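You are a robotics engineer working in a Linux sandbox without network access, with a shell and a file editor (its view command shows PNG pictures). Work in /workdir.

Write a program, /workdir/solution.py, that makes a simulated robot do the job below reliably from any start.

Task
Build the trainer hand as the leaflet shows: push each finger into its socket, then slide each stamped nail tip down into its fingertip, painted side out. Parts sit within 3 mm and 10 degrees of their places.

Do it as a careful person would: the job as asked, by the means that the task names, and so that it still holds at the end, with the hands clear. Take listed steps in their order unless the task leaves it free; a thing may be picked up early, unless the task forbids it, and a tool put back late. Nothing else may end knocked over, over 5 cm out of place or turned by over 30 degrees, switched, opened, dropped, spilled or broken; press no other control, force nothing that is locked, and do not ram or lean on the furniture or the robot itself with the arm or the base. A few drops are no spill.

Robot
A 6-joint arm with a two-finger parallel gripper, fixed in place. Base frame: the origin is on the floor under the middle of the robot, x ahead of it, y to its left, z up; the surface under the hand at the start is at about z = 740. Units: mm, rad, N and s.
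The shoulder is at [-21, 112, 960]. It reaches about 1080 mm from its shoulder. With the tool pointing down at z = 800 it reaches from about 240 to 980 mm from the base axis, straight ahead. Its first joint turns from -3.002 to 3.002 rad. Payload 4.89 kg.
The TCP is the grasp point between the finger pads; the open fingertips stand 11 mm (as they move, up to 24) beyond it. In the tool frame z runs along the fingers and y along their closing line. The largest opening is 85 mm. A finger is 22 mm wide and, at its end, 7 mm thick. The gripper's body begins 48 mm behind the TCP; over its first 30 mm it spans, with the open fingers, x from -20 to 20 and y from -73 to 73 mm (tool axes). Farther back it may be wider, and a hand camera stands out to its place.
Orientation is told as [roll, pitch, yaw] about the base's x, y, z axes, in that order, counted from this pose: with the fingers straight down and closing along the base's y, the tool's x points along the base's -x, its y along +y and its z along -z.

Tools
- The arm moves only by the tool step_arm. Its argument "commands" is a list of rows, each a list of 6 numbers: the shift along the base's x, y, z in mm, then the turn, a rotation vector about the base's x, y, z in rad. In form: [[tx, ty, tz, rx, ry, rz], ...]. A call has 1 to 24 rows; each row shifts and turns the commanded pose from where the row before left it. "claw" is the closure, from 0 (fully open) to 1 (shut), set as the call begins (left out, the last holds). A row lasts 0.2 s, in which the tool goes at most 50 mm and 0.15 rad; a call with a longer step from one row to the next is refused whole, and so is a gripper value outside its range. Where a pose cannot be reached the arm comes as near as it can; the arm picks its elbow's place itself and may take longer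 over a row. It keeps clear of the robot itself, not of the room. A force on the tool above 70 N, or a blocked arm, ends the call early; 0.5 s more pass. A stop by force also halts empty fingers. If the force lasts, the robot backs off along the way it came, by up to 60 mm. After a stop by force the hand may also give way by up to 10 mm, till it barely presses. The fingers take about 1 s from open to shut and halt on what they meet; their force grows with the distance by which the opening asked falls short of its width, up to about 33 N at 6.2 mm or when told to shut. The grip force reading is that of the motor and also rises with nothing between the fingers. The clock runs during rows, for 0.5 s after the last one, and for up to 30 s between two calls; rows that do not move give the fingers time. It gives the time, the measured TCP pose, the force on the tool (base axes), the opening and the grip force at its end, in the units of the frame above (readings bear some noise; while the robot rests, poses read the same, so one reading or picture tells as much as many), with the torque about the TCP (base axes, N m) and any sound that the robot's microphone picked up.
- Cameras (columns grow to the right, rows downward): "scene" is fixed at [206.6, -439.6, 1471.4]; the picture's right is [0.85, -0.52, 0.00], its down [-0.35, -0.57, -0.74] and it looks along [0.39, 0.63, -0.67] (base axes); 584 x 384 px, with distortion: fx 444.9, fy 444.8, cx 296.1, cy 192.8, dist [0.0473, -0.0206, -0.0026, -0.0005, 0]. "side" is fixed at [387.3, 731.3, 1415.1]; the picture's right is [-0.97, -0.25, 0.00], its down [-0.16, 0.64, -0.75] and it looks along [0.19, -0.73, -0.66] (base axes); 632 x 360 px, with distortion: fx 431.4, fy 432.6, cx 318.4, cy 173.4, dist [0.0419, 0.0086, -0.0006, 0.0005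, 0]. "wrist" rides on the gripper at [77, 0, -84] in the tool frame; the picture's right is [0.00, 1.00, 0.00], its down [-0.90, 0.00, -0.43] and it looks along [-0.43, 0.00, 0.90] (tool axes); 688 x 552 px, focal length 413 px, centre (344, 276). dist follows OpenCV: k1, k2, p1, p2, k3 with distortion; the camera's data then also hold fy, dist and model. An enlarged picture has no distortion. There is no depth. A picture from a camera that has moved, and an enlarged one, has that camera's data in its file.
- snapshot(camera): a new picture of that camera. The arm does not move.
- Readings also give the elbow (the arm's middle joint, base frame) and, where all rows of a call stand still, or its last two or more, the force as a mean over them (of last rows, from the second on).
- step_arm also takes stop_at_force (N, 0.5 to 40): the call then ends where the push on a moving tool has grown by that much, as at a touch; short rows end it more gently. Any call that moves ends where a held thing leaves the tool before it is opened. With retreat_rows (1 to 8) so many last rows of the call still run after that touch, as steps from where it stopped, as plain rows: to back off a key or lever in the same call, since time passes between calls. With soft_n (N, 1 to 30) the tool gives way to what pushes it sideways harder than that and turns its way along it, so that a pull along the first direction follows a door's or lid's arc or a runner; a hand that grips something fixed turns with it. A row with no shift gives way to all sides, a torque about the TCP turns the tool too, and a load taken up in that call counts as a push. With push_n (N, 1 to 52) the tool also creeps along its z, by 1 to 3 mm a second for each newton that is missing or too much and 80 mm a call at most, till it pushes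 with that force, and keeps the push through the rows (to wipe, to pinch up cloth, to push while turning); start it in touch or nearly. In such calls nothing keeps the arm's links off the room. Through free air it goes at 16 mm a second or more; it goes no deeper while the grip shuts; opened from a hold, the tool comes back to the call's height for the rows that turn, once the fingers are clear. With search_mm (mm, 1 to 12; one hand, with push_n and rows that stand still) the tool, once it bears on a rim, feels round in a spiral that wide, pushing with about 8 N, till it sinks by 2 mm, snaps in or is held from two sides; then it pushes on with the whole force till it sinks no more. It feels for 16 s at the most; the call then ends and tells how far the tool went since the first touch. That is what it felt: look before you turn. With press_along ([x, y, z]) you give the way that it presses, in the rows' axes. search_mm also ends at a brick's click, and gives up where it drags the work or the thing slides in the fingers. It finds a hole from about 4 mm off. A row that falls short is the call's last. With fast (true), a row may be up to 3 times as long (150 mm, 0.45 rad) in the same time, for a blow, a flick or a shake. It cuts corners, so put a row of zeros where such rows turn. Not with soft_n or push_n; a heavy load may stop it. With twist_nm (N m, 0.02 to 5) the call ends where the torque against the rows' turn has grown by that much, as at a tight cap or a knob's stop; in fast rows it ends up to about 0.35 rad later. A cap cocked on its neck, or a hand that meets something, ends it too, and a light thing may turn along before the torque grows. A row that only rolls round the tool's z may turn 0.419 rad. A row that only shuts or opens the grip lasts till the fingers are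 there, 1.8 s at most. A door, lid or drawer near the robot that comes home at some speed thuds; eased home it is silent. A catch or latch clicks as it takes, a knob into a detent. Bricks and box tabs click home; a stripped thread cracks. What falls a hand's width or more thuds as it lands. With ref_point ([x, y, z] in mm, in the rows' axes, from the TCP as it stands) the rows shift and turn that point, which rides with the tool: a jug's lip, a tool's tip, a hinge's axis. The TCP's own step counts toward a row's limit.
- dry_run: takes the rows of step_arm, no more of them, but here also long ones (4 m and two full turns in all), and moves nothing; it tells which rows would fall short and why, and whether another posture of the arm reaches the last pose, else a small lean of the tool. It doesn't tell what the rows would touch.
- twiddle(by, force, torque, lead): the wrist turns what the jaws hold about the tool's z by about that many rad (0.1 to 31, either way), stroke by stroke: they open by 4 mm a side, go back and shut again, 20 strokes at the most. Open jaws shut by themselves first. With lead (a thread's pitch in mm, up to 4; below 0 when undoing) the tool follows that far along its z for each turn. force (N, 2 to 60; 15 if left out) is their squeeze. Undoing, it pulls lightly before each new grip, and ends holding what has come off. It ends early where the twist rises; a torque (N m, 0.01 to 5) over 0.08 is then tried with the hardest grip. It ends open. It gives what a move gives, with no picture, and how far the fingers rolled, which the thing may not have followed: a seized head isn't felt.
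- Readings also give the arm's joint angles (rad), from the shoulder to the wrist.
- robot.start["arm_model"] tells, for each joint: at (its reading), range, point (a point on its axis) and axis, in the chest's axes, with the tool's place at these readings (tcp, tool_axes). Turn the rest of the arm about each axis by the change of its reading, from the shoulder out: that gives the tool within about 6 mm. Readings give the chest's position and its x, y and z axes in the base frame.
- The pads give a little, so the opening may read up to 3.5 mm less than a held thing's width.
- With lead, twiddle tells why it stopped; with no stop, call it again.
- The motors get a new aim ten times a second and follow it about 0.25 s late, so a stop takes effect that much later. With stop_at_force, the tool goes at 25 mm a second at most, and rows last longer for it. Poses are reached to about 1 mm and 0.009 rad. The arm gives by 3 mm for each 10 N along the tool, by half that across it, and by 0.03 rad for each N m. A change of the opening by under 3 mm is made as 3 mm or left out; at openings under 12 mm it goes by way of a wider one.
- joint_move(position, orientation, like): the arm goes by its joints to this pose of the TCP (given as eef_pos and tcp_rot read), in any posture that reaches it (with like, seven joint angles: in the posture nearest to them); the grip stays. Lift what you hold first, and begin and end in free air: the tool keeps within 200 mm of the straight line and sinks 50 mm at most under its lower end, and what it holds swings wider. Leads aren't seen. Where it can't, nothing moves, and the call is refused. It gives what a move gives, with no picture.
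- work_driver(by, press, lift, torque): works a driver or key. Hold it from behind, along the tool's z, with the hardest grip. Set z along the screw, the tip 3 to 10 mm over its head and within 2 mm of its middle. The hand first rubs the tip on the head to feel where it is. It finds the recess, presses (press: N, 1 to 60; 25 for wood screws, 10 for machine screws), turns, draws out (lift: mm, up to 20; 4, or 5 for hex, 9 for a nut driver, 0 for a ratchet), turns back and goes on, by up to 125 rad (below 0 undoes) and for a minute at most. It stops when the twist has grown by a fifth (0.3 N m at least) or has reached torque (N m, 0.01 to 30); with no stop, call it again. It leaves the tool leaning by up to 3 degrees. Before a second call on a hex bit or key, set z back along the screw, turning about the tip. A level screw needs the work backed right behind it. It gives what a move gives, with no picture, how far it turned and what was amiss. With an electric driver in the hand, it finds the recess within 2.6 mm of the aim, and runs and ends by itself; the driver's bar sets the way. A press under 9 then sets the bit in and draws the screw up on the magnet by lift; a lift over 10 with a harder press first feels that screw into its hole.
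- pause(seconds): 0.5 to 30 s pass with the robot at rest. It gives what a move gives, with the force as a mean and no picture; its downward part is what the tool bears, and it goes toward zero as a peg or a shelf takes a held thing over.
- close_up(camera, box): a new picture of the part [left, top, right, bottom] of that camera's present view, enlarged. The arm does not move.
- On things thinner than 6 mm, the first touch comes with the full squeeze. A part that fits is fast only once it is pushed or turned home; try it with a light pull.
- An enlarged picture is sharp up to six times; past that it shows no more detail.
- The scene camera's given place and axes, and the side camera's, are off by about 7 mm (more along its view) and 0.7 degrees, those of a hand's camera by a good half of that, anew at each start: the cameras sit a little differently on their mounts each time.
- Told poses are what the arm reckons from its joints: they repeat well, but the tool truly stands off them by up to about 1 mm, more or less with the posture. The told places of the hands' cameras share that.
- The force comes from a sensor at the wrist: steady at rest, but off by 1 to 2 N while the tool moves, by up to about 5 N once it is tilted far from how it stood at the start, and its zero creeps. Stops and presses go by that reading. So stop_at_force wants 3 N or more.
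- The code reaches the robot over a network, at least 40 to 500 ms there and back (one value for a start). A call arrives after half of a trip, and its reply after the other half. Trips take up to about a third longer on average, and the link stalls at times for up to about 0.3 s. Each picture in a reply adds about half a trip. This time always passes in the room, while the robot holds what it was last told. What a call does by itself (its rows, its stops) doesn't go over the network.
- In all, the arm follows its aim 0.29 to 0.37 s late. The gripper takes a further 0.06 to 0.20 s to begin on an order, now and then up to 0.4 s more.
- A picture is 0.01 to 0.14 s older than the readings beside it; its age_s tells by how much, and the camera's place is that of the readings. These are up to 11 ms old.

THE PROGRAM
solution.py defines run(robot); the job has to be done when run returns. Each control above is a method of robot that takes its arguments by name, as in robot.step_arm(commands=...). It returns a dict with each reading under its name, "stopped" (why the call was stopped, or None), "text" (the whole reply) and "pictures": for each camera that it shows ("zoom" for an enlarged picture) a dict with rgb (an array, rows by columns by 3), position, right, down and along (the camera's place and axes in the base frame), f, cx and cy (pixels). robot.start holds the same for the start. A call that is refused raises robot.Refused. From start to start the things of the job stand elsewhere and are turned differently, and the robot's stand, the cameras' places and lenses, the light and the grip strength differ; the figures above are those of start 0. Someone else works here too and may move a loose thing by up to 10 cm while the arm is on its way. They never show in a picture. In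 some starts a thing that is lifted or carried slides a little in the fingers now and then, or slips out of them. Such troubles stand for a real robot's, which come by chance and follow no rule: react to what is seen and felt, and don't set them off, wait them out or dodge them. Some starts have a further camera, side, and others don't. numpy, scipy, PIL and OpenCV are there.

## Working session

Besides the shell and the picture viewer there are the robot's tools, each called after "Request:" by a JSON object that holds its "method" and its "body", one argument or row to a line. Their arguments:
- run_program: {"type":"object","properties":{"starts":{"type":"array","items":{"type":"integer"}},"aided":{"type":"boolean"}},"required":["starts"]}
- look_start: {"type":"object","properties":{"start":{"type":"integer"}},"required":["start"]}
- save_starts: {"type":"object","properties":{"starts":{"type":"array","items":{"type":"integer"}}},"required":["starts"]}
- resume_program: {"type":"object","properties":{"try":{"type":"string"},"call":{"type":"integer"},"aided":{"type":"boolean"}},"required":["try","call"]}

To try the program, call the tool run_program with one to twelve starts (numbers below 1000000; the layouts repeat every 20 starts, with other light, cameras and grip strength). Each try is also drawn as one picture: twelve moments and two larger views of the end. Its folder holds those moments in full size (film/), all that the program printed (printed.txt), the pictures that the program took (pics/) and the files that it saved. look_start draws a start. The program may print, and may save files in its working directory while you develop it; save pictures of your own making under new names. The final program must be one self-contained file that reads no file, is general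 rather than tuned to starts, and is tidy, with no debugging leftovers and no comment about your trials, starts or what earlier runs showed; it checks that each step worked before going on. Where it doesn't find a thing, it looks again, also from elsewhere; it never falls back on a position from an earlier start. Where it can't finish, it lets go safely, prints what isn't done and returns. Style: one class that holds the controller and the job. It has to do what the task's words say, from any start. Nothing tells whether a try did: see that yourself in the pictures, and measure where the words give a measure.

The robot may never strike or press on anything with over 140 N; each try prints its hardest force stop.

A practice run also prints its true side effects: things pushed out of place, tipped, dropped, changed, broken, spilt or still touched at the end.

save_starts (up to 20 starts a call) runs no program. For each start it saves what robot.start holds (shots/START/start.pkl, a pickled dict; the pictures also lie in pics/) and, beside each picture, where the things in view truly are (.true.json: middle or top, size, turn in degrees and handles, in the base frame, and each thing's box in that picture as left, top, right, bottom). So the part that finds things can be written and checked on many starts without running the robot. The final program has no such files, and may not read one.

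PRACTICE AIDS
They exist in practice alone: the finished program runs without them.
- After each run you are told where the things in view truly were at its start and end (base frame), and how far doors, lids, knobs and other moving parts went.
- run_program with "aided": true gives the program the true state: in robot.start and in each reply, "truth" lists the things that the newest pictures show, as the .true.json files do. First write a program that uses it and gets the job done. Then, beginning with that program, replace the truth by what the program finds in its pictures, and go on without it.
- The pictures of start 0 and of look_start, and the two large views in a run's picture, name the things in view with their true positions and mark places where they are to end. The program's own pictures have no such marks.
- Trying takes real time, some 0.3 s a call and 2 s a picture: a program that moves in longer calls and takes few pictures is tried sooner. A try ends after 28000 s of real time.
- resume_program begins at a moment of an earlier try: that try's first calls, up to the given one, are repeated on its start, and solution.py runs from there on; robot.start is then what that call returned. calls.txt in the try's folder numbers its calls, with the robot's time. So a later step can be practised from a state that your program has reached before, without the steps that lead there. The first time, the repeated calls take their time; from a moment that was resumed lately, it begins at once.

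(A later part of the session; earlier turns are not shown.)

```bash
        for (grasp, _), y, yaw in product(grasps, (-150, 60, 200) if shape.nail else (200, 60, -150), (90, -90, 45, -45)):
            spot = shift(*apply(self.board, (-150, y, 0))[:2], height) @ turn('z', self.board_yaw() + yaw)
            laid, tool = Record(shape=shape, pose=spot @ inv(axis) @ part.pose), spot @ inv(axis) @ grasp.tool
            if (grasp.room > 1.5 and self.within_limit(grasp.tool, tool) and self.room(tool, 85, things) > 10
                    and self.reachable(grasp.tool, tool) and self.slanted_grasp(laid)):
                return grasp, tool
        raise RuntimeError(f'there is no room to take the {shape.name}')

    def lay_out(self, part):
        """Lays a part down again where the slanted grasp has room."""
        grasp, tool = self.plan_lay_out(part)
        self.take_lying(part, grasp)
        self.travel(shift(z=25) @ tool)
        self.feel((0, 0, -1), [4] * 5 + [1] * 6, 5)
        self.loose.append(self.release())
        seen = self.lying_part(self.axis_of(part)[:3, 3], [part.shape], self.things(part))
        if not seen:
            raise RuntimeError(f'the {part.shape.name} is not where it was laid')
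        part.pose = seen.pose

    def stand_up(self, part):
        """Stands a lying part in a free hole of its rack, from where it can be taken from above."""
        shape, grasp = part.shape, self.slanted_grasp(part)
        if not grasp:
            self.lay_out(part)
            grasp = self.slanted_grasp(part)
        spot = grasp and self.plan_rack(part, inv(grasp.tool) @ part.pose, grasp.width)
        if not spot:
            raise RuntimeError(f'there is no room to stand the {shape.name} up')
        self.take_lying(part, grasp)
        if not self.rack(spot):
            raise RuntimeError(f'the {shape.name} does not go into the rack')
        if shape.nail:
            part = Record(shape=shape, pose=spot.pose, upright=True)
        else:
            middle, yaw = apply(spot.pose, (0, 0, shape.top / 2)), self.board_yaw()
            self.loose.append(part)
            views = [self.look(middle, 110, 200, 65, yaw), self.look(middle, 10, 220, 50, yaw)]
            self.loose.pop()
            part = self.standing_finger(views, spot.hole, [shape])
        if not part:
            raise RuntimeError(f'the {shape.name} does not stand in the rack')
        self.loose.append(part)
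        return part

    # ------------------------------------------------------------ the job

    def seat_of(self, place, shape):
        """The pose of a part that is home in this place."""
        if not shape.nail:
            return self.palm @ shift(*SOCKETS[place]) @ shift(z=-PEG)
        finger, on_palm = self.seated.get((place, False)) or (KINDS[place], shift(*SOCKETS[place]) @ shift(z=-PEG))
        return self.palm @ on_palm @ shift(SLOT_WALL - NAIL_THICKNESS / 2 - .15, 0, finger.top - SLOT_DEPTH)

    def sight_seat(self, view, place, shape):
        """Measures the socket, or the fingertip, that is about to take the held part."""
        load = carried(self.tool, self.load())
        if not shape.nail:
            found = fit_pose([view], PALM, self.palm, (1, 1, .3, 0, 0, .008), (4, 1.5, .6), load,
                             (0, 0, 100), self.seated.values())
            if found.match < GOOD:
                raise RuntimeError('the palm is no longer where it was')
            self.palm = found.pose
            return
        finger, on_palm = self.seated[place, False]
        others = load + carried(self.palm, [thing for key, thing in self.seated.items() if key != (place, False)])
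        found = fit_pose([view], finger, self.palm @ on_palm, (.7, .7, .2, 0, 0, .03), (2.5, 1, .5, .4), others)
        if found.match < GOOD - .05:
            raise RuntimeError(f'the {place} finger is no longer where it was')
        self.seated[place, False] = finger, inv(self.palm) @ found.pose

    def fit_part(self, place, shape):
        """Takes a part of this shape, pushes it home in its place, and checks that it sits there."""
        seat = self.seat_of(place, shape)
        if not self.held:
            parts = [part for part in self.loose if part.shape is shape]
            if not parts:
                raise RuntimeError(f'no {shape.name} is to be seen')
            self.take_upright(parts[0] if parts[0].upright else self.stand_up(parts[0]), seat)
        part = self.held
        self.travel(shift(z=shape.depth + (25 if shape.nail else 35)) @ seat @ inv(part.grip))
        view = self.picture([apply(seat, (0, 0, shape.depth)), apply(self.tool @ part.grip, (0, 0, shape.top))],
                            11 if shape.nail else 18)
        self.check_grip(view)
        self.sight_seat(view, place, shape)
        seat = self.seat_of(place, shape)
        if not self.insert(seat, shape.depth):
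            raise RuntimeError(f'the {shape.name} does not go in')
        self.release()
        view = self.picture(apply(seat, [(0, 0, shape.depth), (0, 0, shape.top)]), 14)
        found = fit_pose([view], shape, seat, (.3, .2, 1.5, 0, .01, .04), (4, 1.5, .6), self.things())
        self.seated[place, shape.nail] = shape, inv(self.palm) @ seat
        if found.match < GOOD or abs(found.pose[2, 3] - seat[2, 3]) > 1.8:
            self.check_hand(self.look_at_hand())
        if (place, shape.nail) not in self.seated:
            raise RuntimeError(f'the {shape.name} does not sit in its place')

    def set_down(self):
        """Lays the held part down on a free spot in front of the board."""
        part, things = self.held, self.things()[1:]
        level_tool = turn('z', self.board_yaw()) @ HOME
        spots = [shift(*apply(self.board, (-150, y, 125))) @ level_tool for y in (60, -60, 180, -180)]
        self.travel(max(spots, key=lambda spot: self.room(shift(z=-110) @ spot, 85, things)))
        self.feel((0, 0, -1), [4] * 36, 4)
        self.release(2 * GAP)

    def recover(self):
        """Finds everything afresh. A part that is held upright gets a second chance before it goes back."""
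        part = self.held
        if part:
            self.survey_hand()
            part.setbacks += 1
            if part.upright and part.setbacks < 2:
                return
            spot = part.setbacks < 3 and self.plan_rack(part, part.grip, part.width)
            if not (spot and self.rack(spot)):
                self.set_down()
        self.loose = []
        self.survey_parts(self.survey_hand())

''')
sub('a_geo.py',"JOB = [(row[0]","KINDS, SOCKETS = ({row[0]: row[column] for row in LEAFLET} for column in (1, 3))\nJOB = [(row[0]")
sub('b_job.py',"seat = self.seat_of(*next(step for step in self.undone() if step[1].nail == shape.nail))","seat = self.seat_of(*next(step for step in self.undone() + JOB if step[1] is shape))")
sub('z_dev.py',"_wrap('insert', lambda s, r, seat:","_wrap('insert', lambda s, r, seat, depth:",
"_wrap('find_board'","""_st = HandBuilder.note
def _note(s, reply):
    _st(s, reply)
    if reply.get('stopped') and 'changed by as much' not in reply['stopped']: _say('STOP', reply['stopped'][:90], s.tool[:3, 3], s.opening, reply['wrist_force'])
HandBuilder.note = _note
_cg = HandBuilder.check_grip
def _check(s, view):
    g = s.held.grip; _keep.discard(-1)
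    try: _cg(s, view)
    finally:
        P = shift(z=fingertip(s.opening) - 8); d = untwist(inv(P) @ s.held.grip @ inv(g) @ P) * [1, 1, 1, 57.3, 57.3, 57.3]
        _say('   grip', 'SLID' if norm(d) > 2.5 else '', d)
        view.marks['grip'] = project(view, apply(inv(view.pose) @ view.tool @ s.held.grip, edge_points(view, s.held.shape, inv(view.pose) @ view.tool @ s.held.grip, carried(inv(view.pose), view.hand))[0]))[::2], True
HandBuilder.check_grip = _check
_wrap('find_board'""",
"    if 'many' in dir() and many and who != 'check_grip': return r\n","    if 'many' in dir() and many: return r\n",
"    for k, ((v, sh, bl), M) in enumerate(zip(items, placing(r.values))):\n","    for k, ((v, sh, bl), M) in enumerate(zip(items, placing(r.values)) if who != 'check_grip' else []):\n",
"_fe = fit_edges\n","""_best = best
def best(fits):
    r = _best(fits); _say('   best', _sys._getframe(1).f_code.co_name, getattr(getattr(r, 'shape', 0), 'name', ''), r.pose[:3, 3], round(float(r.match), 2)); return r
_fe = fit_edges
""")
E
python build.py; cat > replay.py <<'E'
import sys,re; sys.path.insert(0,'/workdir'); sys.path.insert(0,'/workdir/w')
from clean import *
import pickle,glob,time,os
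np.set_printoptions(precision=2,suppress=True,linewidth=190)
def pk(run,k):
    p=pickle.load(open(f'/workdir/runs/{run}/v{k:03d}.pkl','rb')); p['rgb']=cv2.imdecode(p['rgb'],1); return p
class R:
    Refused=KeyError; start=pickle.load(open('/workdir/shots/0/start.pkl','rb'))
class Replay(HandBuilder):
    def __init__(s,run): super().__init__(R()); s.run_=run; s.next=0; s.views=[]
    def get(s,k):
        p=pk(s.run_,k); v=make_view(p,s.correction,p['opening'],s.tint); v.rgb=p['rgb']; s.tool=v.tool; s.opening=p['opening']; s.views.append(v); return v
    def picture(s,*a,**k): s.next+=1; return s.get(s.next-1)
    look=picture
    def move(s,*a,**k): pass
    travel=set_jaws=ease=move
def logl(run): return open(f'/workdir/runs/{run}/log.txt').read().split('\n')
def begin(run):
    k=int(re.search(r'\[(\d+)\] \[',next(l for l in logl(run) if 'fit find_board' in l)[6:]).group(1))
    h=Replay(run); v=h.get(k); h.aim_by_pads(v); h.board,ok=h.board_in(v,748); h.find_furniture(v); h.find_palm(v); h.p0=h.palm; h.next=k+1
    h.check_hand(h.calibrate(v)); h.overview=v; return h
E
cat > w/t4.py <<'E'
import sys; sys.path.insert(0,'/workdir')
from replay import *
for r in sorted(glob.glob('/workdir/runs/01[45]_*')):
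    r=os.path.basename(r); t=time.time()
    try: h=begin(r)
    except RuntimeError as e: print(r,e); continue
    h.survey_nails(); h.survey_fingers()
    print(r,h.board[:3,3],round(h.board_yaw(),2),h.p0[:3,3],round(heading(h.p0[:,0]),1),h.palm[:3,3],round(heading(h.palm[:,0]),2),untwist(h.correction)*[1,1,1,1e3,1e3,1e3],len(h.loose),round(time.time()-t,1))
    print('    nail patches',[(p.mean(0).round(),np.round(rectangle(p)[1:])) for p in h.stray_patches(h.overview,True,h.things())],'finger',[p.mean(0).round() for p in h.stray_patches(h.overview,False,h.things())])
E
python w/t4.py
```

```text
014_start3 [594.12 179.46 747.21] -0.08 [593.83 174.54 746.46] 0.0 [594.21 174.33 747.58] -0.07 [ 2.32  3.03 -3.35 -3.45 -0.18  4.59] 9 4.7
    nail patches [(array([577.,  79., 747.]), array([16., 27.])), (array([601., 441., 747.]), array([11., 26.])), (array([ 519., -123.,  747.]), array([10., 24.])), (array([521., 482., 747.]), array([10., 23.])), (array([668., 483., 747.]), array([11., 21.])), (array([ 667., -125.,  747.]), array([11., 20.])), (array([637., 111., 747.]), array([ 9., 20.]))] finger [array([612., 449., 755.])]
014_start6 [744.6   79.63 747.94] -0.1 [744.7   74.14 747.71] -0.0 [744.52  74.74 748.19] -0.09 [-0.6   0.93 -8.99  1.23  2.58  1.14] 9 4.7
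    nail patches [(array([702., 384., 748.]), array([14., 30.])), (array([726., -21., 748.]), array([15., 28.])), (array([669., 356., 748.]), array([13., 26.])), (array([670., 381., 748.]), array([10., 23.])), (array([ 669., -223.,  748.]), array([10., 22.])), (array([ 715., -210.,  748.]), array([ 8., 24.])), (array([ 817., -225.,  748.]), array([11., 19.])), (array([817., 385., 748.]), array([ 9., 18.]))] finger [array([681., 338., 756.])]
015_start20 [594.9   79.   748.04] -0.13 [596.27  74.17 746.92] -0.0 [594.89  74.1  748.17] -0.1 [-2.22  1.62  3.19  5.55 -1.28 -0.66] 9 4.8
    nail patches [(array([545., 348., 748.]), array([23., 37.])), (array([520., 370., 748.]), array([14., 41.])), (array([576., -21., 748.]), array([16., 27.])), (array([555., 380., 748.]), array([15., 26.])), (array([516., 316., 748.]), array([14., 20.])), (array([ 520., -224.,  748.]), array([10., 23.])), (array([ 668., -225.,  748.]), array([11., 22.])), (array([ 564., -210.,  748.]), array([ 7., 21.])), (array([670., 382., 748.]), array([11., 20.]))] finger [array([526., 334., 756.])]
015_start21 [645.21  31.69 747.99] -0.01 [644.69  27.92 746.34] 0.5 [645.33  26.43 748.09] 0.01 [-1.49 -6.9   1.86 -3.11 -6.07  7.35] 9 5.0
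    nail patches [(array([627., -69., 748.]), array([17., 30.])), (array([689.,  93., 748.]), array([16., 22.])), (array([ 570., -270.,  748.]), array([11., 26.])), (array([570., 334., 748.]), array([10., 25.])), (array([611., 338., 748.]), array([10., 22.])), (array([ 718., -272.,  748.]), array([13., 23.])), (array([654., 335., 748.]), array([ 9., 19.]))] finger [array([699., 308., 756.])]
015_start22 [595.65 130.96 748.15] 0.05 [596.85 125.67 746.27] 0.1 [595.46 125.65 748.12] 0.03 [ 1.08 -2.27 -3.14  1.63  0.5   3.58] 9 5.1
    nail patches [(array([577.,  30., 748.]), array([16., 28.])), (array([ 522., -171.,  748.]), array([10., 24.])), (array([521., 433., 748.]), array([10., 23.])), (array([602., 433., 748.]), array([11., 21.])), (array([ 669., -173.,  748.]), array([11., 22.])), (array([669., 435., 748.]), array([11., 20.]))] finger [array([513., 351., 756.])]
015_start24 [593.88  29.93 748.19] -0.09 [593.96  25.37 747.05] 0.2 [594.04  25.22 748.34] -0.07 [ 2.43 -2.27 -7.66  2.36 -3.01  3.97] 9 5.3
    nail patches [(array([524., 165., 748.]), array([17., 39.])), (array([576., -71., 748.]), array([17., 28.])), (array([502., 210., 748.]), array([13., 29.])), (array([ 519., -273.,  748.]), array([10., 24.])), (array([519., 332., 748.]), array([ 9., 23.])), (array([637., -34., 748.]), array([13., 22.])), (array([666., 334., 748.]), array([12., 21.])), (array([ 667., -273.,  748.]), array([11., 21.])), (array([599., 333., 748.]), array([11., 19.]))] finger [array([517., 184., 756.])]
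015_start25 [645.2   79.6  747.82] -0.06 [644.6   74.98 746.59] 0.1 [645.26  73.92 748.12] -0.03 [-0.64  0.84 10.97 -4.95 -5.8   5.04] 9 4.6
    nail patches [(array([715., 298., 748.]), array([22., 44.])), (array([627., -21., 748.]), array([17., 28.])), (array([733., 333., 748.]), array([17., 30.])), (array([ 570., -223.,  748.]), array([10., 25.])), (array([571., 382., 748.]), array([10., 24.])), (array([ 717., -225.,  748.]), array([11., 23.])), (array([652., 383., 748.]), array([11., 20.])), (array([692.,  16., 748.]), array([11., 21.])), (array([718., 384., 748.]), array([10., 20.]))] finger [array([722., 313., 756.])]
015_start27 [744.13  79.7  747.74] 0.05 [743.02  75.19 747.  ] 0.1 [744.21  74.68 748.19] 0.06 [ 2.16 -3.3  10.04 -9.86 -7.04 -2.6 ] 9 4.5
    nail patches [(array([726., -21., 748.]), array([16., 28.])), (array([ 670., -223.,  748.]), array([10., 23.])), (array([670., 382., 748.]), array([ 9., 23.])), (array([750., 382., 748.]), array([10., 20.])), (array([ 818., -224.,  748.]), array([11., 19.])), (array([818., 384., 748.]), array([10., 19.]))] finger [array([806., 428., 756.])]
015_start28 [744.92 -19.65 747.39] 0.07 [745.75 -24.58 745.91] 0.1 [745.13 -24.35 747.62] 0.1 [ 3.06  2.42 -1.01  4.23 -2.51 -3.05] 9 5.0
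    nail patches [(array([ 726., -120.,  747.]), array([17., 27.])), (array([670., 283., 747.]), array([10., 23.])), (array([ 670., -322.,  747.]), array([10., 23.])), (array([ 818., -323.,  747.]), array([12., 23.])), (array([708., 287., 747.]), array([ 9., 19.]))] finger [array([781., 257., 755.])]
015_start29 [645.42 -19.65 748.33] -0.02 [646.57 -25.17 746.3 ] 0.0 [645.4  -24.42 748.33] -0.01 [2.48 1.03 5.51 3.18 2.85 4.01] 9 4.5
    nail patches [(array([ 627., -120.,  748.]), array([14., 28.])), (array([692., -72., 748.]), array([12., 41.])), (array([ 571., -322.,  748.]), array([10., 24.])), (array([571., 282., 748.]), array([10., 23.])), (array([ 718., -324.,  748.]), array([11., 20.])), (array([718., 284., 748.]), array([11., 20.]))] finger [array([582., 202., 756.])]
015_start30 [595.88  79.44 748.17] 0.15 [596.3   74.22 747.27] -0.0 [595.87  74.86 748.24] 0.13 [-0.86  0.97  3.79  1.74  7.28  3.93] 9 4.4
    nail patches [(array([577., -20., 748.]), array([16., 28.])), (array([ 522., -223.,  748.]), array([10., 24.])), (array([521., 381., 748.]), array([ 9., 23.])), (array([ 670., -224.,  748.]), array([11., 21.])), (array([ 567., -210.,  748.]), array([ 7., 21.]))] finger [array([659., 333., 756.])]
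015_start31 [545.4  130.87 747.89] -0.06 [545.91 125.87 746.9 ] -0.1 [545.41 125.99 748.3 ] -0.07 [-0.72  1.73  0.71 -0.01  0.44  3.13] 9 4.6
    nail patches [(array([527.,  30., 748.]), array([17., 28.])), (array([ 471., -172.,  748.]), array([10., 22.])), (array([472., 433., 748.]), array([ 9., 22.])), (array([ 516., -159.,  748.]), array([ 8., 21.])), (array([588., 200., 748.]), array([10., 21.])), (array([ 618., -173.,  748.]), array([11., 18.]))] finger [array([573., 477., 756.])]
```

```bash
cd /workdir && ls && wc -l src/*.py
```

```text
base.py
build.py
dev.py
ed.py
lay.py
lg.sh
mont.py
off.py
pics
replay.py
runs
shots
solution.py
src
start0
w
  513 src/a_geo.py
  827 src/b_job.py
   74 src/z_dev.py
 1414 total
```

```bash
cd /workdir && cat src/a_geo.py
```

```text
"""Builds the trainer hand: five fingers into the palm, then five nail tips into the fingers.

Things are located by fitting the edges of simple models to the wrist camera's pictures. The same
models keep the gripper clear of its surroundings. Poses are 4 x 4 matrices, lengths are in mm.
"""
from collections import Counter
from functools import lru_cache
from itertools import product
from types import SimpleNamespace as Record

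import cv2
import numpy as np
from numpy.linalg import inv, norm
from scipy.spatial import ConvexHull
from scipy.spatial.transform import Rotation


# ---------------------------------------------------------------- poses

def pose(rotation=np.eye(3), place=(0, 0, 0)):
    matrix = np.eye(4)
    matrix[:3, :3], matrix[:3, 3] = rotation, place
    return matrix


def shift(x=0, y=0, z=0):
    return pose(place=(x, y, z))


def turn(axes, *degrees):
    return pose(Rotation.from_euler(axes, np.squeeze(degrees), degrees=True).as_matrix())


def twist(six):
    """A shift (mm) and a rotation vector (rad) as a pose."""
    return pose(cv2.Rodrigues(np.array(six[3:], float))[0], six[:3])


def untwist(matrix):
    return np.r_[matrix[:3, 3], Rotation.from_matrix(matrix[:3, :3]).as_rotvec()]


def apply(matrix, points):
    return np.asarray(points, float) @ matrix[:3, :3].T + matrix[:3, 3]


def heading(vector):
    return np.degrees(np.arctan2(vector[1], vector[0]))


def wrap(degrees):
    return (degrees + 180) % 360 - 180


# ---------------------------------------------------------------- models

# What marks an edge: the change of (L, a, b) towards its inside, and the worth of any other change.
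ANY, DARK, SKIN, BLUE = (0, 0, 0, .7), (-1, 0, 0, .1), (0, 2.5, 0, .5), (0, 0, -1, .2)
UP = (0, 0, 1)


def solid(points, cue=None):
    """A convex body. With a cue, its outline is looked for in pictures."""
    points = np.asarray(points, float)
    hull = ConvexHull(points)
    ends = points[hull.simplices[:, [0, 1, 1, 2, 2, 0]].reshape(-1, 2)]
    dots = (ends[:, :1] + np.linspace(0, 1, 25)[:, None] * (ends[:, 1:] - ends[:, :1])).reshape(-1, 3)
    dots = dots[np.unique(np.round(dots / 2.5), axis=0, return_index=True)[1]]
    centre = (points.min(0) + points.max(0)) / 2
    return Record(corners=points[hull.vertices], planes=np.unique(hull.equations.round(4), axis=0),
                  dots=np.vstack([dots, points]), centre=centre,
                  radius=norm(points - centre, axis=1).max(), cue=cue)


def box(xs, ys, zs, cue=None):
    return solid([(x, y, z) for x in xs for y in ys for z in zs], cue)


def level(outline, z, x=0, y=0):
    return np.c_[np.asarray(outline, float) + (x, y), np.full(len(outline), z)]


def oval(half_x, half_y, power=3, count=24):
    angles = np.arange(count) * 2 * np.pi / count
    unit = np.c_[np.cos(angles), np.sin(angles)]
    return np.sign(unit) * np.abs(unit) ** (2 / power) * (half_x, half_y)


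def rounded(half_x, half_y, radius):
    """A rectangle with round corners, anticlockwise."""
    return np.array([((half_x - radius) * sx + radius * np.cos(a), (half_y - radius) * sy + radius * np.sin(a))
                     for k, (sx, sy) in enumerate([(1, 1), (-1, 1), (-1, -1), (1, -1)])
                     for a in np.linspace(k, k + 1, 5 if radius else 1) * np.pi / 2])


def block(half_x, half_y, radius, foot, height, cue):
    """An upright block with round corners and a slightly bevelled top."""
    x, y, z = foot
    return solid(np.vstack([level(rounded(half_x - inset, half_y - inset, radius), z + rise, x, y)
                            for rise, inset in [(0, 0), (height - .8, 0), (height, .8)]]), cue)


def polygon(radius, sides):
    angles = (np.arange(sides) + .5) * 2 * np.pi / sides
    return radius / np.cos(np.pi / sides) * np.c_[np.cos(angles), np.sin(angles)]


def keyed(radius, flat):
    """The D section of pegs and sockets, flat towards +x."""
    ring = polygon(radius, 12)[1:-1]
    ring[0] += (ring[1] - ring[0]) * (flat - ring[0, 0]) / (ring[1, 0] - ring[0, 0])
    ring[-1] = ring[0] * (1, -1)
    return ring


def creases(points, facing=UP, cue=ANY, closed=True, sunk=False):
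    """Edges through the points, seen from the side they face, with their inside on the left.

    Sunk edges lie at the foot of a bevel, and so face their inside as well.
    """
    starts = np.asarray(points, float)
    starts, ends = (starts, np.roll(starts, -1, 0)) if closed else (starts[:-1], starts[1:])
    facings = np.tile(facing, (len(starts), 1))
    if sunk:
        facings = .7 * (facings + np.cross(facing, ends - starts) / norm(ends - starts, axis=1)[:, None])
    return list(np.c_[starts, ends, facings, np.tile(cue, (len(starts), 1))])


def model(solids, lines=(), **facts):
    return Record(solids=solids, lines=np.reshape(lines, (-1, 13)), **facts)


PEG, NAIL_LENGTH, NAIL_THICKNESS, SLOT_DEPTH, SLOT_WALL = 16, 34, 3.1, 15, -3.3


def finger_model(name, length, half_x, half_y):
    """The origin is the foot of the peg, z runs to the tip, and the slot opens towards -x."""
    top, wall, bulk = PEG + length, SLOT_WALL, half_x - 8.5
    rings = [(PEG, .7, .7, .7), (PEG + .8, 0, 0, 0)] + [
        (top - depth, back * (1 + .2 * bulk), front * (1 + .6 * bulk), side) for depth, back, front, side in
        [(8, 0, 0, 0), (5, .65, .35, .05), (3.5, 1.3, .5, .25), (2, 2.5, .75, .5), (1, 3.65, 1.05, .7),
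         (0, 6.7, 1.65, 1.2)]]
    body = [level(oval(half_x - (back + front) / 2, .985 * half_y - side), z, x=(front - back) / 2)
            for z, back, front, side in rings]
    peg = [level(keyed(4.5, 2.6), 0), level(keyed(5.5, 3.5), 1.2), level(keyed(5.5, 3.5), PEG)]
    mouth = [(wall - 2.8, -4.65), (wall - 1.8, -6.85), (wall, -6.85), (wall, 6.85), (wall - 1.8, 6.85),
             (wall - 2.8, 4.65)]
    bevel = [(wall - 2, -7.45), (wall + .6, -7.45), (wall + .6, 7.45), (wall - 2, 7.45)]
    window = [(.8, 4.65, 1.5), (.3, 4.65, 12), (.1, 3.4, 14.5), (0, 1.5, 15.5)]
    window = [(x - half_x, side * y, top - depth)
              for side in (-1, 1) for x, y, depth in window[::-side]]
    lines = (creases(level(mouth, top - .6), cue=DARK, closed=False, sunk=True) + creases(level(bevel, top), closed=False)
             + creases(window[::-1], facing=(-1, 0, 0), cue=DARK, closed=False))
    return model([solid(np.vstack(body), SKIN), solid(np.vstack(peg), ANY)], lines, name=name, nail=False,
                 top=top, waist=(top + PEG) / 2, half=(half_x, half_y), depth=PEG, held_length=25)


def nail_model(name):
    """The origin is the middle of the foot, z runs to the free edge, and the paint faces -x."""
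    rings = [(0, 4.2, 2), (1.5, 5.5, 2.6), (4.5, 6.5, 3.1), (21, 6.5, 3.1), (30, 5.5, 3), (33, 4.7, 2.6),
             (NAIL_LENGTH, 3.9, 2.1)]
    points = [(NAIL_THICKNESS / 2 - rise * crown, across * half, z) for z, half, crown in rings
              for across, rise in [(-1, 0), (-1, .42), (-.5, .83), (0, 1), (.5, .83), (1, .42), (1, 0)]]
    return model([solid(points, ANY)], name=name, nail=True, top=NAIL_LENGTH, waist=NAIL_LENGTH / 2,
                 half=(NAIL_THICKNESS / 2, 6.5), depth=SLOT_DEPTH, held_length=15)


LONG = finger_model('long finger', 84, 8.5, 10)
MEDIUM = finger_model('medium finger', 70, 8.5, 10)
LITTLE = finger_model('little finger', 56, 8, 9.5)
THUMB = finger_model('thumb', 46, 10, 11.5)
FINGERS = [LONG, MEDIUM, LITTLE, THUMB]
NAILS = [nail_model(f'{paint} nail tip') for paint in ('blue swirl', 'white snowflake', 'teal penguin')]
SWIRL, SNOWFLAKE, PENGUIN = NAILS

# The leaflet, in the order of its steps: place, finger, nail tip, and the socket's mouth on the palm.
LEAFLET = [('index', MEDIUM, SWIRL, (0, 38.34, 100)), ('thumb', THUMB, PENGUIN, (0, 68.9, 66)),
           ('middle', LONG, SWIRL, (0, 12.78, 100)), ('ring', MEDIUM, SNOWFLAKE, (0, -12.78, 100)),
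           ('little', LITTLE, SWIRL, (0, -38.34, 100))]
KINDS, SOCKETS = ({row[0]: row[column] for row in LEAFLET} for column in (1, 3))
JOB = [(row[0], row[column]) for column in (1, 2) for row in LEAFLET]


BASE_HALF, BASE_RADIUS = (50, 75), 18


def palm_model():
    """The origin lies under the middle of the four finger sockets; the thumb is towards +y."""
    body = [level(oval(x, y, 3.5), z) for x, y, z in [(16, 27, 12), (16, 46, 62), (15.5, 51.5, 85), (13, 50.5, 100)]]
    ball = [level(oval(10, 10, 2), 28, y=28), level(oval(13, 13, 2), 54, y=67), level(oval(12, 12.5, 2), 66, y=68.9)]
    lines = []
    for *_, (x, y, z) in LEAFLET:
        lines += creases(level(keyed(7.28, 5.27), z, x, y)) + creases(level(keyed(5.72, 3.7), z - 1.45, x, y), cue=DARK, sunk=True)
    return model([block(*BASE_HALF, BASE_RADIUS, (0, 5, 0), 12, DARK), solid(np.vstack(body)), solid(np.vstack(ball))], lines)


BOARD_HALF, BOARD_THICKNESS = (80, 310), 8
HOLES = [(-20, y, 16) for y in (116, 158, 200, 242, 284)]
SLOTS = [(-21.8, y, 11) for y in (-111, -153, -195, -237, -279)]


def board_model():
    """The origin is the middle of the plate's top; the finger rack is towards +y."""
    solids = [block(*BOARD_HALF, 8, (0, 0, -BOARD_THICKNESS), BOARD_THICKNESS, BLUE),
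              block(17, 102.5, 0, (-20, 200, 0), 16, ANY), block(13, 102, 0, (-20, -195, 0), 11, ANY)]
    lines = []
    for x, y, z in HOLES:
        lines += creases(level(polygon(6, 8), z - 1, x, y), cue=DARK, sunk=True)
    for x, y, z in SLOTS:
        lines += creases(level(rounded(3, 7.9, 0), z, x, y), cue=DARK)
    return model(solids, lines)


PALM, BOARD = palm_model(), board_model()

HOME = pose(np.diag([-1., 1, -1]))                       # the tool pointing down
MOUNT = shift(76.9, 0, -84.6) @ turn('ZX', 90, -25.5)    # the wrist camera on the tool, as drawn


def fingertip(opening):
    """How far the pads' ends stand beyond the TCP."""
    return np.sqrt(63 ** 2 - (opening / 2 - 5.7) ** 2) - 39.6


def jaw_model():
    """One jaw. The origin is the middle of the pad's end on its gripping face, y points outwards."""
    face = [(-11, -37.5), (11, -37.5)] + [(x, z - 11) for x, z in rounded(11, 11, 3)[:10]]
    pad = solid([(x, y, z) for x, z in face for y in (0, 6.5)], ANY)
    lines = [line for side in (-1, 1) for line in
             creases([(11 * side, 1.55, -3), (11 * side, 1.55, -37.5), (11 * side, 6.5, -37.5)], (side, 0, 0), closed=False)]
    return model([pad, box((-7, 7), (6.5, 12.5), (-39, -6.5)), box((-13.5, 13.5), (1, 31), (-55, -39))], lines)


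JAW = jaw_model()
LINKS = model([box((-19.5, 19.5), (-42, 42), (-100, -49)), box((-54, -31), (-20, 20), (-120, -82)),
               solid(np.vstack([level(polygon(38, 12), z) for z in (-190, -100)])),
               solid(np.vstack([level(polygon(55, 12), z) for z in (-300, -190)]))])
CAMERA = model([box((62, 97), (-14, 14), (-115, -82))])


def jaw_poses(opening):
    return [turn('z', side) @ shift(0, opening / 2 + .1, fingertip(opening)) for side in (0, 180)]


@lru_cache
def gripper(opening):
    """The gripper as (model, pose in the tool frame) pairs, without the camera."""
    def bar(half_x, ends):
        return solid([(x, y + dy, z + dz) for x in (-half_x, half_x) for y, z in ends for dy, dz in polygon(6, 8)])

    half, tip = opening / 2, fingertip(opening)
    bars = model([bar(13.5, [(half + 24.5, tip - 50), (55 + .1 * opening, -63 - .3 * opening)]),
                  bar(19.5, [(half + 7.5, tip - 44.5), (13.2, -77.5)])])
    return ([(JAW, jaw) for jaw in jaw_poses(opening)]
            + [(bars, np.eye(4)), (bars, turn('z', 180)), (LINKS, np.eye(4))])


def carried(matrix, things):
    return [(shape, matrix @ place) for shape, place in things]


def standing_out(things, height):
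    """The things, less those of their solids that do not reach above this height."""
    return [(model([body for body in shape.solids if apply(place, body.corners)[:, 2].max() > height]), place)
            for shape, place in things]


def clearance(movers, things, enough=25):
    """The least gap between two lists of (model, pose) pairs, up to `enough`."""
    def reach_in(a, b, b_from_a):
        return (apply(b_from_a, a.dots) @ b.planes[:, :3].T + b.planes[:, 3]).max(1).min()

    least = enough
    for shape, place in movers:
        for other, other_place in things:
            relative = inv(other_place) @ place
            for a in shape.solids:
                centre = apply(relative, a.centre)
                for b in other.solids:
                    if (b.planes[:, :3] @ centre + b.planes[:, 3]).max() - a.radius < least:
                        least = min(least, reach_in(a, b, relative), reach_in(b, a, inv(relative)))
    return least


# ---------------------------------------------------------------- pictures

def project(view, points):
    """Pixels of points given in the camera's frame."""
    return points[..., :2] / np.maximum(points[..., 2:], 1) * view.focal + view.centre


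def on_plane(view, pixels, height):
    """Where the rays through these pixels meet a level plane."""
    pixels = np.reshape(pixels, (-1, 2))
    rays = np.c_[(pixels - view.centre) / view.focal, np.ones(len(pixels))] @ view.pose[:3, :3].T
    eye = view.pose[:3, 3]
    return eye + rays * (height - eye[2]) / np.minimum(rays[:, 2:], -.05)


def covered(view, things, grow=0):
    """The mask of the pixels that these things take up."""
    mask = np.zeros(view.lab.shape[:2], np.uint8)
    for shape, place in carried(inv(view.pose), things):
        for body in shape.solids:
            points = apply(place, body.corners)
            points = points[points[:, 2] > 20]
            if len(points) > 2:
                hull = cv2.convexHull(project(view, points).round().astype(np.int32))
                cv2.fillConvexPoly(mask, hull, 1)
                cv2.polylines(mask, [hull], True, 1, 1 + int(min(200, 2 * grow * view.focal / points[:, 2].mean())))
    return mask > 0


def hidden(points, body, place, grow):
    """Which points (camera frame) lie behind the body, when that is grown by so much."""
    centre, ranges = apply(place, body.centre), norm(points, axis=1)
    near = norm(np.cross(points, centre), axis=1) < (body.radius + grow) * ranges
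    result = np.zeros(len(points), bool)
    if near.any():
        normals = body.planes[:, :3] @ place[:3, :3].T
        slope = points[near] @ normals.T
        crossing = (normals @ place[:3, 3] - body.planes[:, 3] + grow) / np.where(slope == 0, 1e-9, slope)
        enter, leave = np.where(slope < 0, crossing, 0).max(1), np.where(slope >= 0, crossing, 2).min(1)
        result[near] = enter < np.minimum(leave, 1 - 2.5 / ranges[near])
    return result


def edge_points(view, shape, place, blockers):
    """Points on the model's visible edges (model frame), their inward normals in the picture, their
    cues, and how many pixels apart they are."""
    eye = inv(place)[:3, 3]
    sight = eye - shape.lines[:, :3]
    lines = [shape.lines[(sight * shape.lines[:, 6:9]).sum(1) > .3 * norm(sight, axis=1)]]
    for body in shape.solids:
        corners = apply(place, body.corners)
        if body.cue and corners[:, 2].min() > 20:
            rim = cv2.convexHull(project(view, corners).astype(np.float32), clockwise=True, returnPoints=False)
            lines.append(np.array(creases(body.corners[rim[:, 0]], cue=body.cue)))
    lines = np.vstack(lines)
    span = project(view, apply(place, lines[:, 3:6])) - project(view, apply(place, lines[:, :3]))
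    lengths = norm(span, axis=1) + 1e-9
    ends = np.cumsum(np.minimum(lengths, 6000))
    steps = np.arange(1, ends.max(initial=0), 3)
    line = np.searchsorted(ends, steps)
    share = (ends[line] - steps) / np.diff(ends, prepend=0)[line]
    points = lines[line, 3:6] + share[:, None] * (lines[line, :3] - lines[line, 3:6])
    seen = apply(place, points)
    pixels = project(view, seen)
    keep = ((pixels > 3) & (pixels < np.array(view.lab.shape[1::-1]) - 4)).all(1) & (seen[:, 2] > 20)
    every = 1 + keep.sum() // 400
    keep &= np.arange(len(keep)) % every == 0
    for (other, other_place), grow in [((shape, place), -.2)] + [(thing, .6) for thing in blockers]:
        for body in other.solids:
            keep[keep] = ~hidden(seen[keep], body, other_place, grow)
    normals = span[line][:, ::-1] * (1, -1) / lengths[line, None]
    return points[keep], normals[keep], lines[line[keep], 9:], 3 * every


STEPS = np.arange(-16, 17)


def edge_evidence(view, pixels, normals, cues, stride):
    """Across each edge point, at STEPS times the stride: how clear an edge there is, and just where."""
    across = STEPS * stride[:, None]
    gap = np.maximum(1.2, .75 * stride)[:, None]
    change = 0
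    for sign in (-1, 1):
        for aside in (-1.5, 0, 1.5):
            at = pixels[:, None] + (across + sign * gap)[..., None] * normals[:, None]
            at = (at + aside * normals[:, None, ::-1] * (1, -1)).astype(np.float32)
            change = change + sign / 3 * cv2.remap(view.lab, at, None, cv2.INTER_LINEAR, None, cv2.BORDER_REPLICATE)
    strength = np.maximum((change * cues[:, None, :3]).sum(2), cues[:, 3:] * norm(change, axis=2))
    before, after = np.roll(strength, 1, 1), np.roll(strength, -1, 1)
    peak = (strength >= before) & (strength > after) & (abs(STEPS) < STEPS[-1])
    fine = np.where(peak, .5 * (before - after) / np.minimum(before - 2 * strength + after, -1e-6), 0)
    strength = np.maximum(strength - view.grain, 0)
    return peak * strength / (strength + 3), across + fine * stride[:, None]


def vote(evidence, slopes):
    """The parameters that bring most edge points onto evidence, by a random search from several seeds."""
    table = cv2.GaussianBlur(evidence, (9, 1), 1.6, borderType=cv2.BORDER_CONSTANT)
    table[:, [0, -1]] = 0
    random, rows, count = np.random.default_rng(0), np.arange(len(slopes)), slopes.shape[1]

    def worth(tries):
        cells = np.clip(tries @ slopes.T + STEPS[-1] + .5, 0, len(STEPS) - 1).astype(int)
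        return table[rows, cells].mean(-1) * (1 - .01 * (tries ** 2).mean(-1))

    tries = random.normal(size=(1000, count)) * np.linspace(0, 2, 1000)[:, None] ** .5
    seeds = tries[np.argsort(-worth(tries))[:12]]
    for scatter in (1, .6, .3, .15):
        tries = seeds[:, None] + random.normal(size=(12, 40, count)) * np.linspace(0, scatter, 40)[:, None]
        seeds = tries[np.arange(12), worth(tries).argmax(1)]
    return seeds[worth(seeds).argmax()]


def fit_edges(items, placing, spread, reaches):
    """Fits parameters, a priori zero give or take `spread`, to the edges in pictures.

    items: (view, model, blockers in the camera's frame); placing(parameters) gives each model's pose in
    its camera's frame. Edges are sought within each of `reaches` (mm) in turn, the first time by a vote.
    The result holds the parameters, how well the edges match (0 to 1), and their support: the length
    of those that were found less that of the others, which ranks rival models.
    """
    spread = np.asarray(spread, float)
    count = len(spread)
    state, match, support = np.zeros(count), 0, -np.inf
    for stage, reach in enumerate(reaches):
        places = placing(state * spread)
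        nudged = [placing((state + .01 * unit) * spread) for unit in np.eye(count)]
        columns = []
        for k, (view, shape, blockers) in enumerate(items):
            points, normals, cues, spacing = edge_points(view, shape, places[k], blockers)
            if len(points):
                seen = apply(places[k], points)
                pixels, scale = project(view, seen), view.focal / seen[:, 2]
                slopes = [((project(view, apply(other[k], points)) - pixels) * normals).sum(1) / .01
                          for other in nudged]
                stride = np.maximum(reach * scale / STEPS[-1], .4)
                columns.append((np.transpose(slopes), scale, spacing / scale, stride,
                                *edge_evidence(view, pixels, normals, cues, stride)))
        if not columns:
            return Record(values=state * spread, match=0, support=-np.inf)
        slopes, scale, length, stride, evidence, where = (np.concatenate(column) for column in zip(*columns))
        rows, step = np.arange(len(slopes)), np.zeros(count)
        if stage == 0:
            step = vote(evidence, slopes / stride[:, None])
        for narrow in (.26, .2, .2, .16, .14, .12):
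            width = narrow * np.maximum(reach * scale, 5)
            pull = evidence * np.exp(-.5 * ((where - (slopes @ step)[:, None]) / width[:, None]) ** 2)
            best = pull.argmax(1)
            weights = .3 * (pull[rows, best] / width) ** 2
            step = np.linalg.solve(slopes.T @ (slopes * weights[:, None]) + np.eye(count),
                                   slopes.T @ (weights * where[rows, best]) - state)
        state = state + step
        miss = (where - (slopes @ step)[:, None]) / np.maximum(1.2, .3 * scale)[:, None]
        matches = (evidence * np.exp(-.5 * miss ** 2)).max(1)
        match, support = matches.sum() / max(len(matches), 25), (matches - .45) @ length
    return Record(values=state * spread, match=match, support=support)


def fit_pose(views, shape, guess, spread, reaches, others=(), pivot=(0, 0, 0), riders=()):
    """Fits a model, with any that ride on it, near a guess. `spread` is in its frame, about the pivot."""
    spread = np.asarray(spread, float)
    free = spread > 0
    before, after = guess @ shift(*pivot), inv(shift(*pivot))
    group = [(shape, np.eye(4)), *riders]

    def placed(values):
        six = np.zeros(6)
        six[free] = values
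        return before @ twist(six) @ after

    items, eyes, mounts = [], [], []
    for view, (k, (member, mount)) in product(views, enumerate(group)):
        eye = inv(view.pose)
        items.append((view, member, carried(eye, [*others, *view.hand, *carried(guess, group[:k] + group[k + 1:])])))
        eyes.append(eye)
        mounts.append(mount)
    eyes, mounts = np.array(eyes), np.array(mounts)
    result = fit_edges(items, lambda values: eyes @ placed(values) @ mounts, spread[free], reaches)
    result.shape, result.pose = shape, placed(result.values)
    return result


def best(fits):
    return max(fits, key=lambda fit: fit.support)


def make_view(picture, correction, opening, tint=(0, 0)):
    """A wrist picture in Lab colours, with the camera's true pose and the gripper's parts.

    Its redness and yellowness count from `tint` and do not depend on how brightly a thing is lit.
    """
    axes = Rotation.from_matrix(np.c_[picture['right'], picture['down'], picture['along']])
    told = pose(axes.as_matrix(), picture['position'])
    lab = cv2.cvtColor(np.asarray(picture['rgb'], np.float32) / 255, cv2.COLOR_RGB2Lab)
    lab = cv2.GaussianBlur(lab, (0, 0), .8)
    tool = told @ inv(MOUNT)
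    return Record(lab=lab, light=lab[..., 0], red=lab[..., 1] / (lab[..., 0] + 16) - tint[0],
                  yellow=lab[..., 2] / (lab[..., 0] + 16) - tint[1],
                  grain=np.median(norm(lab[:, 2:] - lab[:, :-2], axis=2)),
                  told=told, pose=told @ correction, tool=tool, opening=opening,
                  focal=picture['f'], centre=np.array([picture['cx'], picture['cy']]) - .5,
                  hand=carried(tool, gripper(round(opening))))


def blobs(mask, clean=3, most=8):
    """The pixels (column, row) of each patch in the mask, the largest first."""
    mask = cv2.morphologyEx(mask.astype(np.uint8), cv2.MORPH_OPEN, np.ones((clean, clean)))
    count, labels, stats, _ = cv2.connectedComponentsWithStats(mask)
    return [np.argwhere(labels == k)[:, ::-1] for k in 1 + np.argsort(-stats[1:, cv2.CC_STAT_AREA])[:most]]


def rectangle(points):
    """The least rectangle round level points: its pose, with y along the longer side, and its two sides."""
    (x, y), sides, angle = cv2.minAreaRect(points[:, :2].astype(np.float32))
    angle += 90 * (sides[0] > sides[1])
    return shift(x, y, points[:, 2].mean()) @ turn('z', (angle + 90) % 180 - 90), min(sides), max(sides)


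def base_along(outline):
    """The level pose of the palm's base whose rim takes in most of an outline, parts of it being hidden."""
    choices = []
    for yaw, *sides in product(range(0, 180, 3), (-1, 1), (-1, 1)):
        points = apply(turn('z', -yaw), outline)[:, :2]
        centre = (np.percentile(points * sides, 92, axis=0) - BASE_HALF) * sides
        beyond = abs(points - centre) - BASE_HALF + BASE_RADIUS
        off_rim = norm(np.maximum(beyond, 0), axis=1) - BASE_RADIUS
        choices.append((np.exp(-(off_rim / 3) ** 2).sum(), yaw, *centre))
    _, yaw, x, y = max(choices)
    return turn('z', yaw) @ shift(x, y)
```

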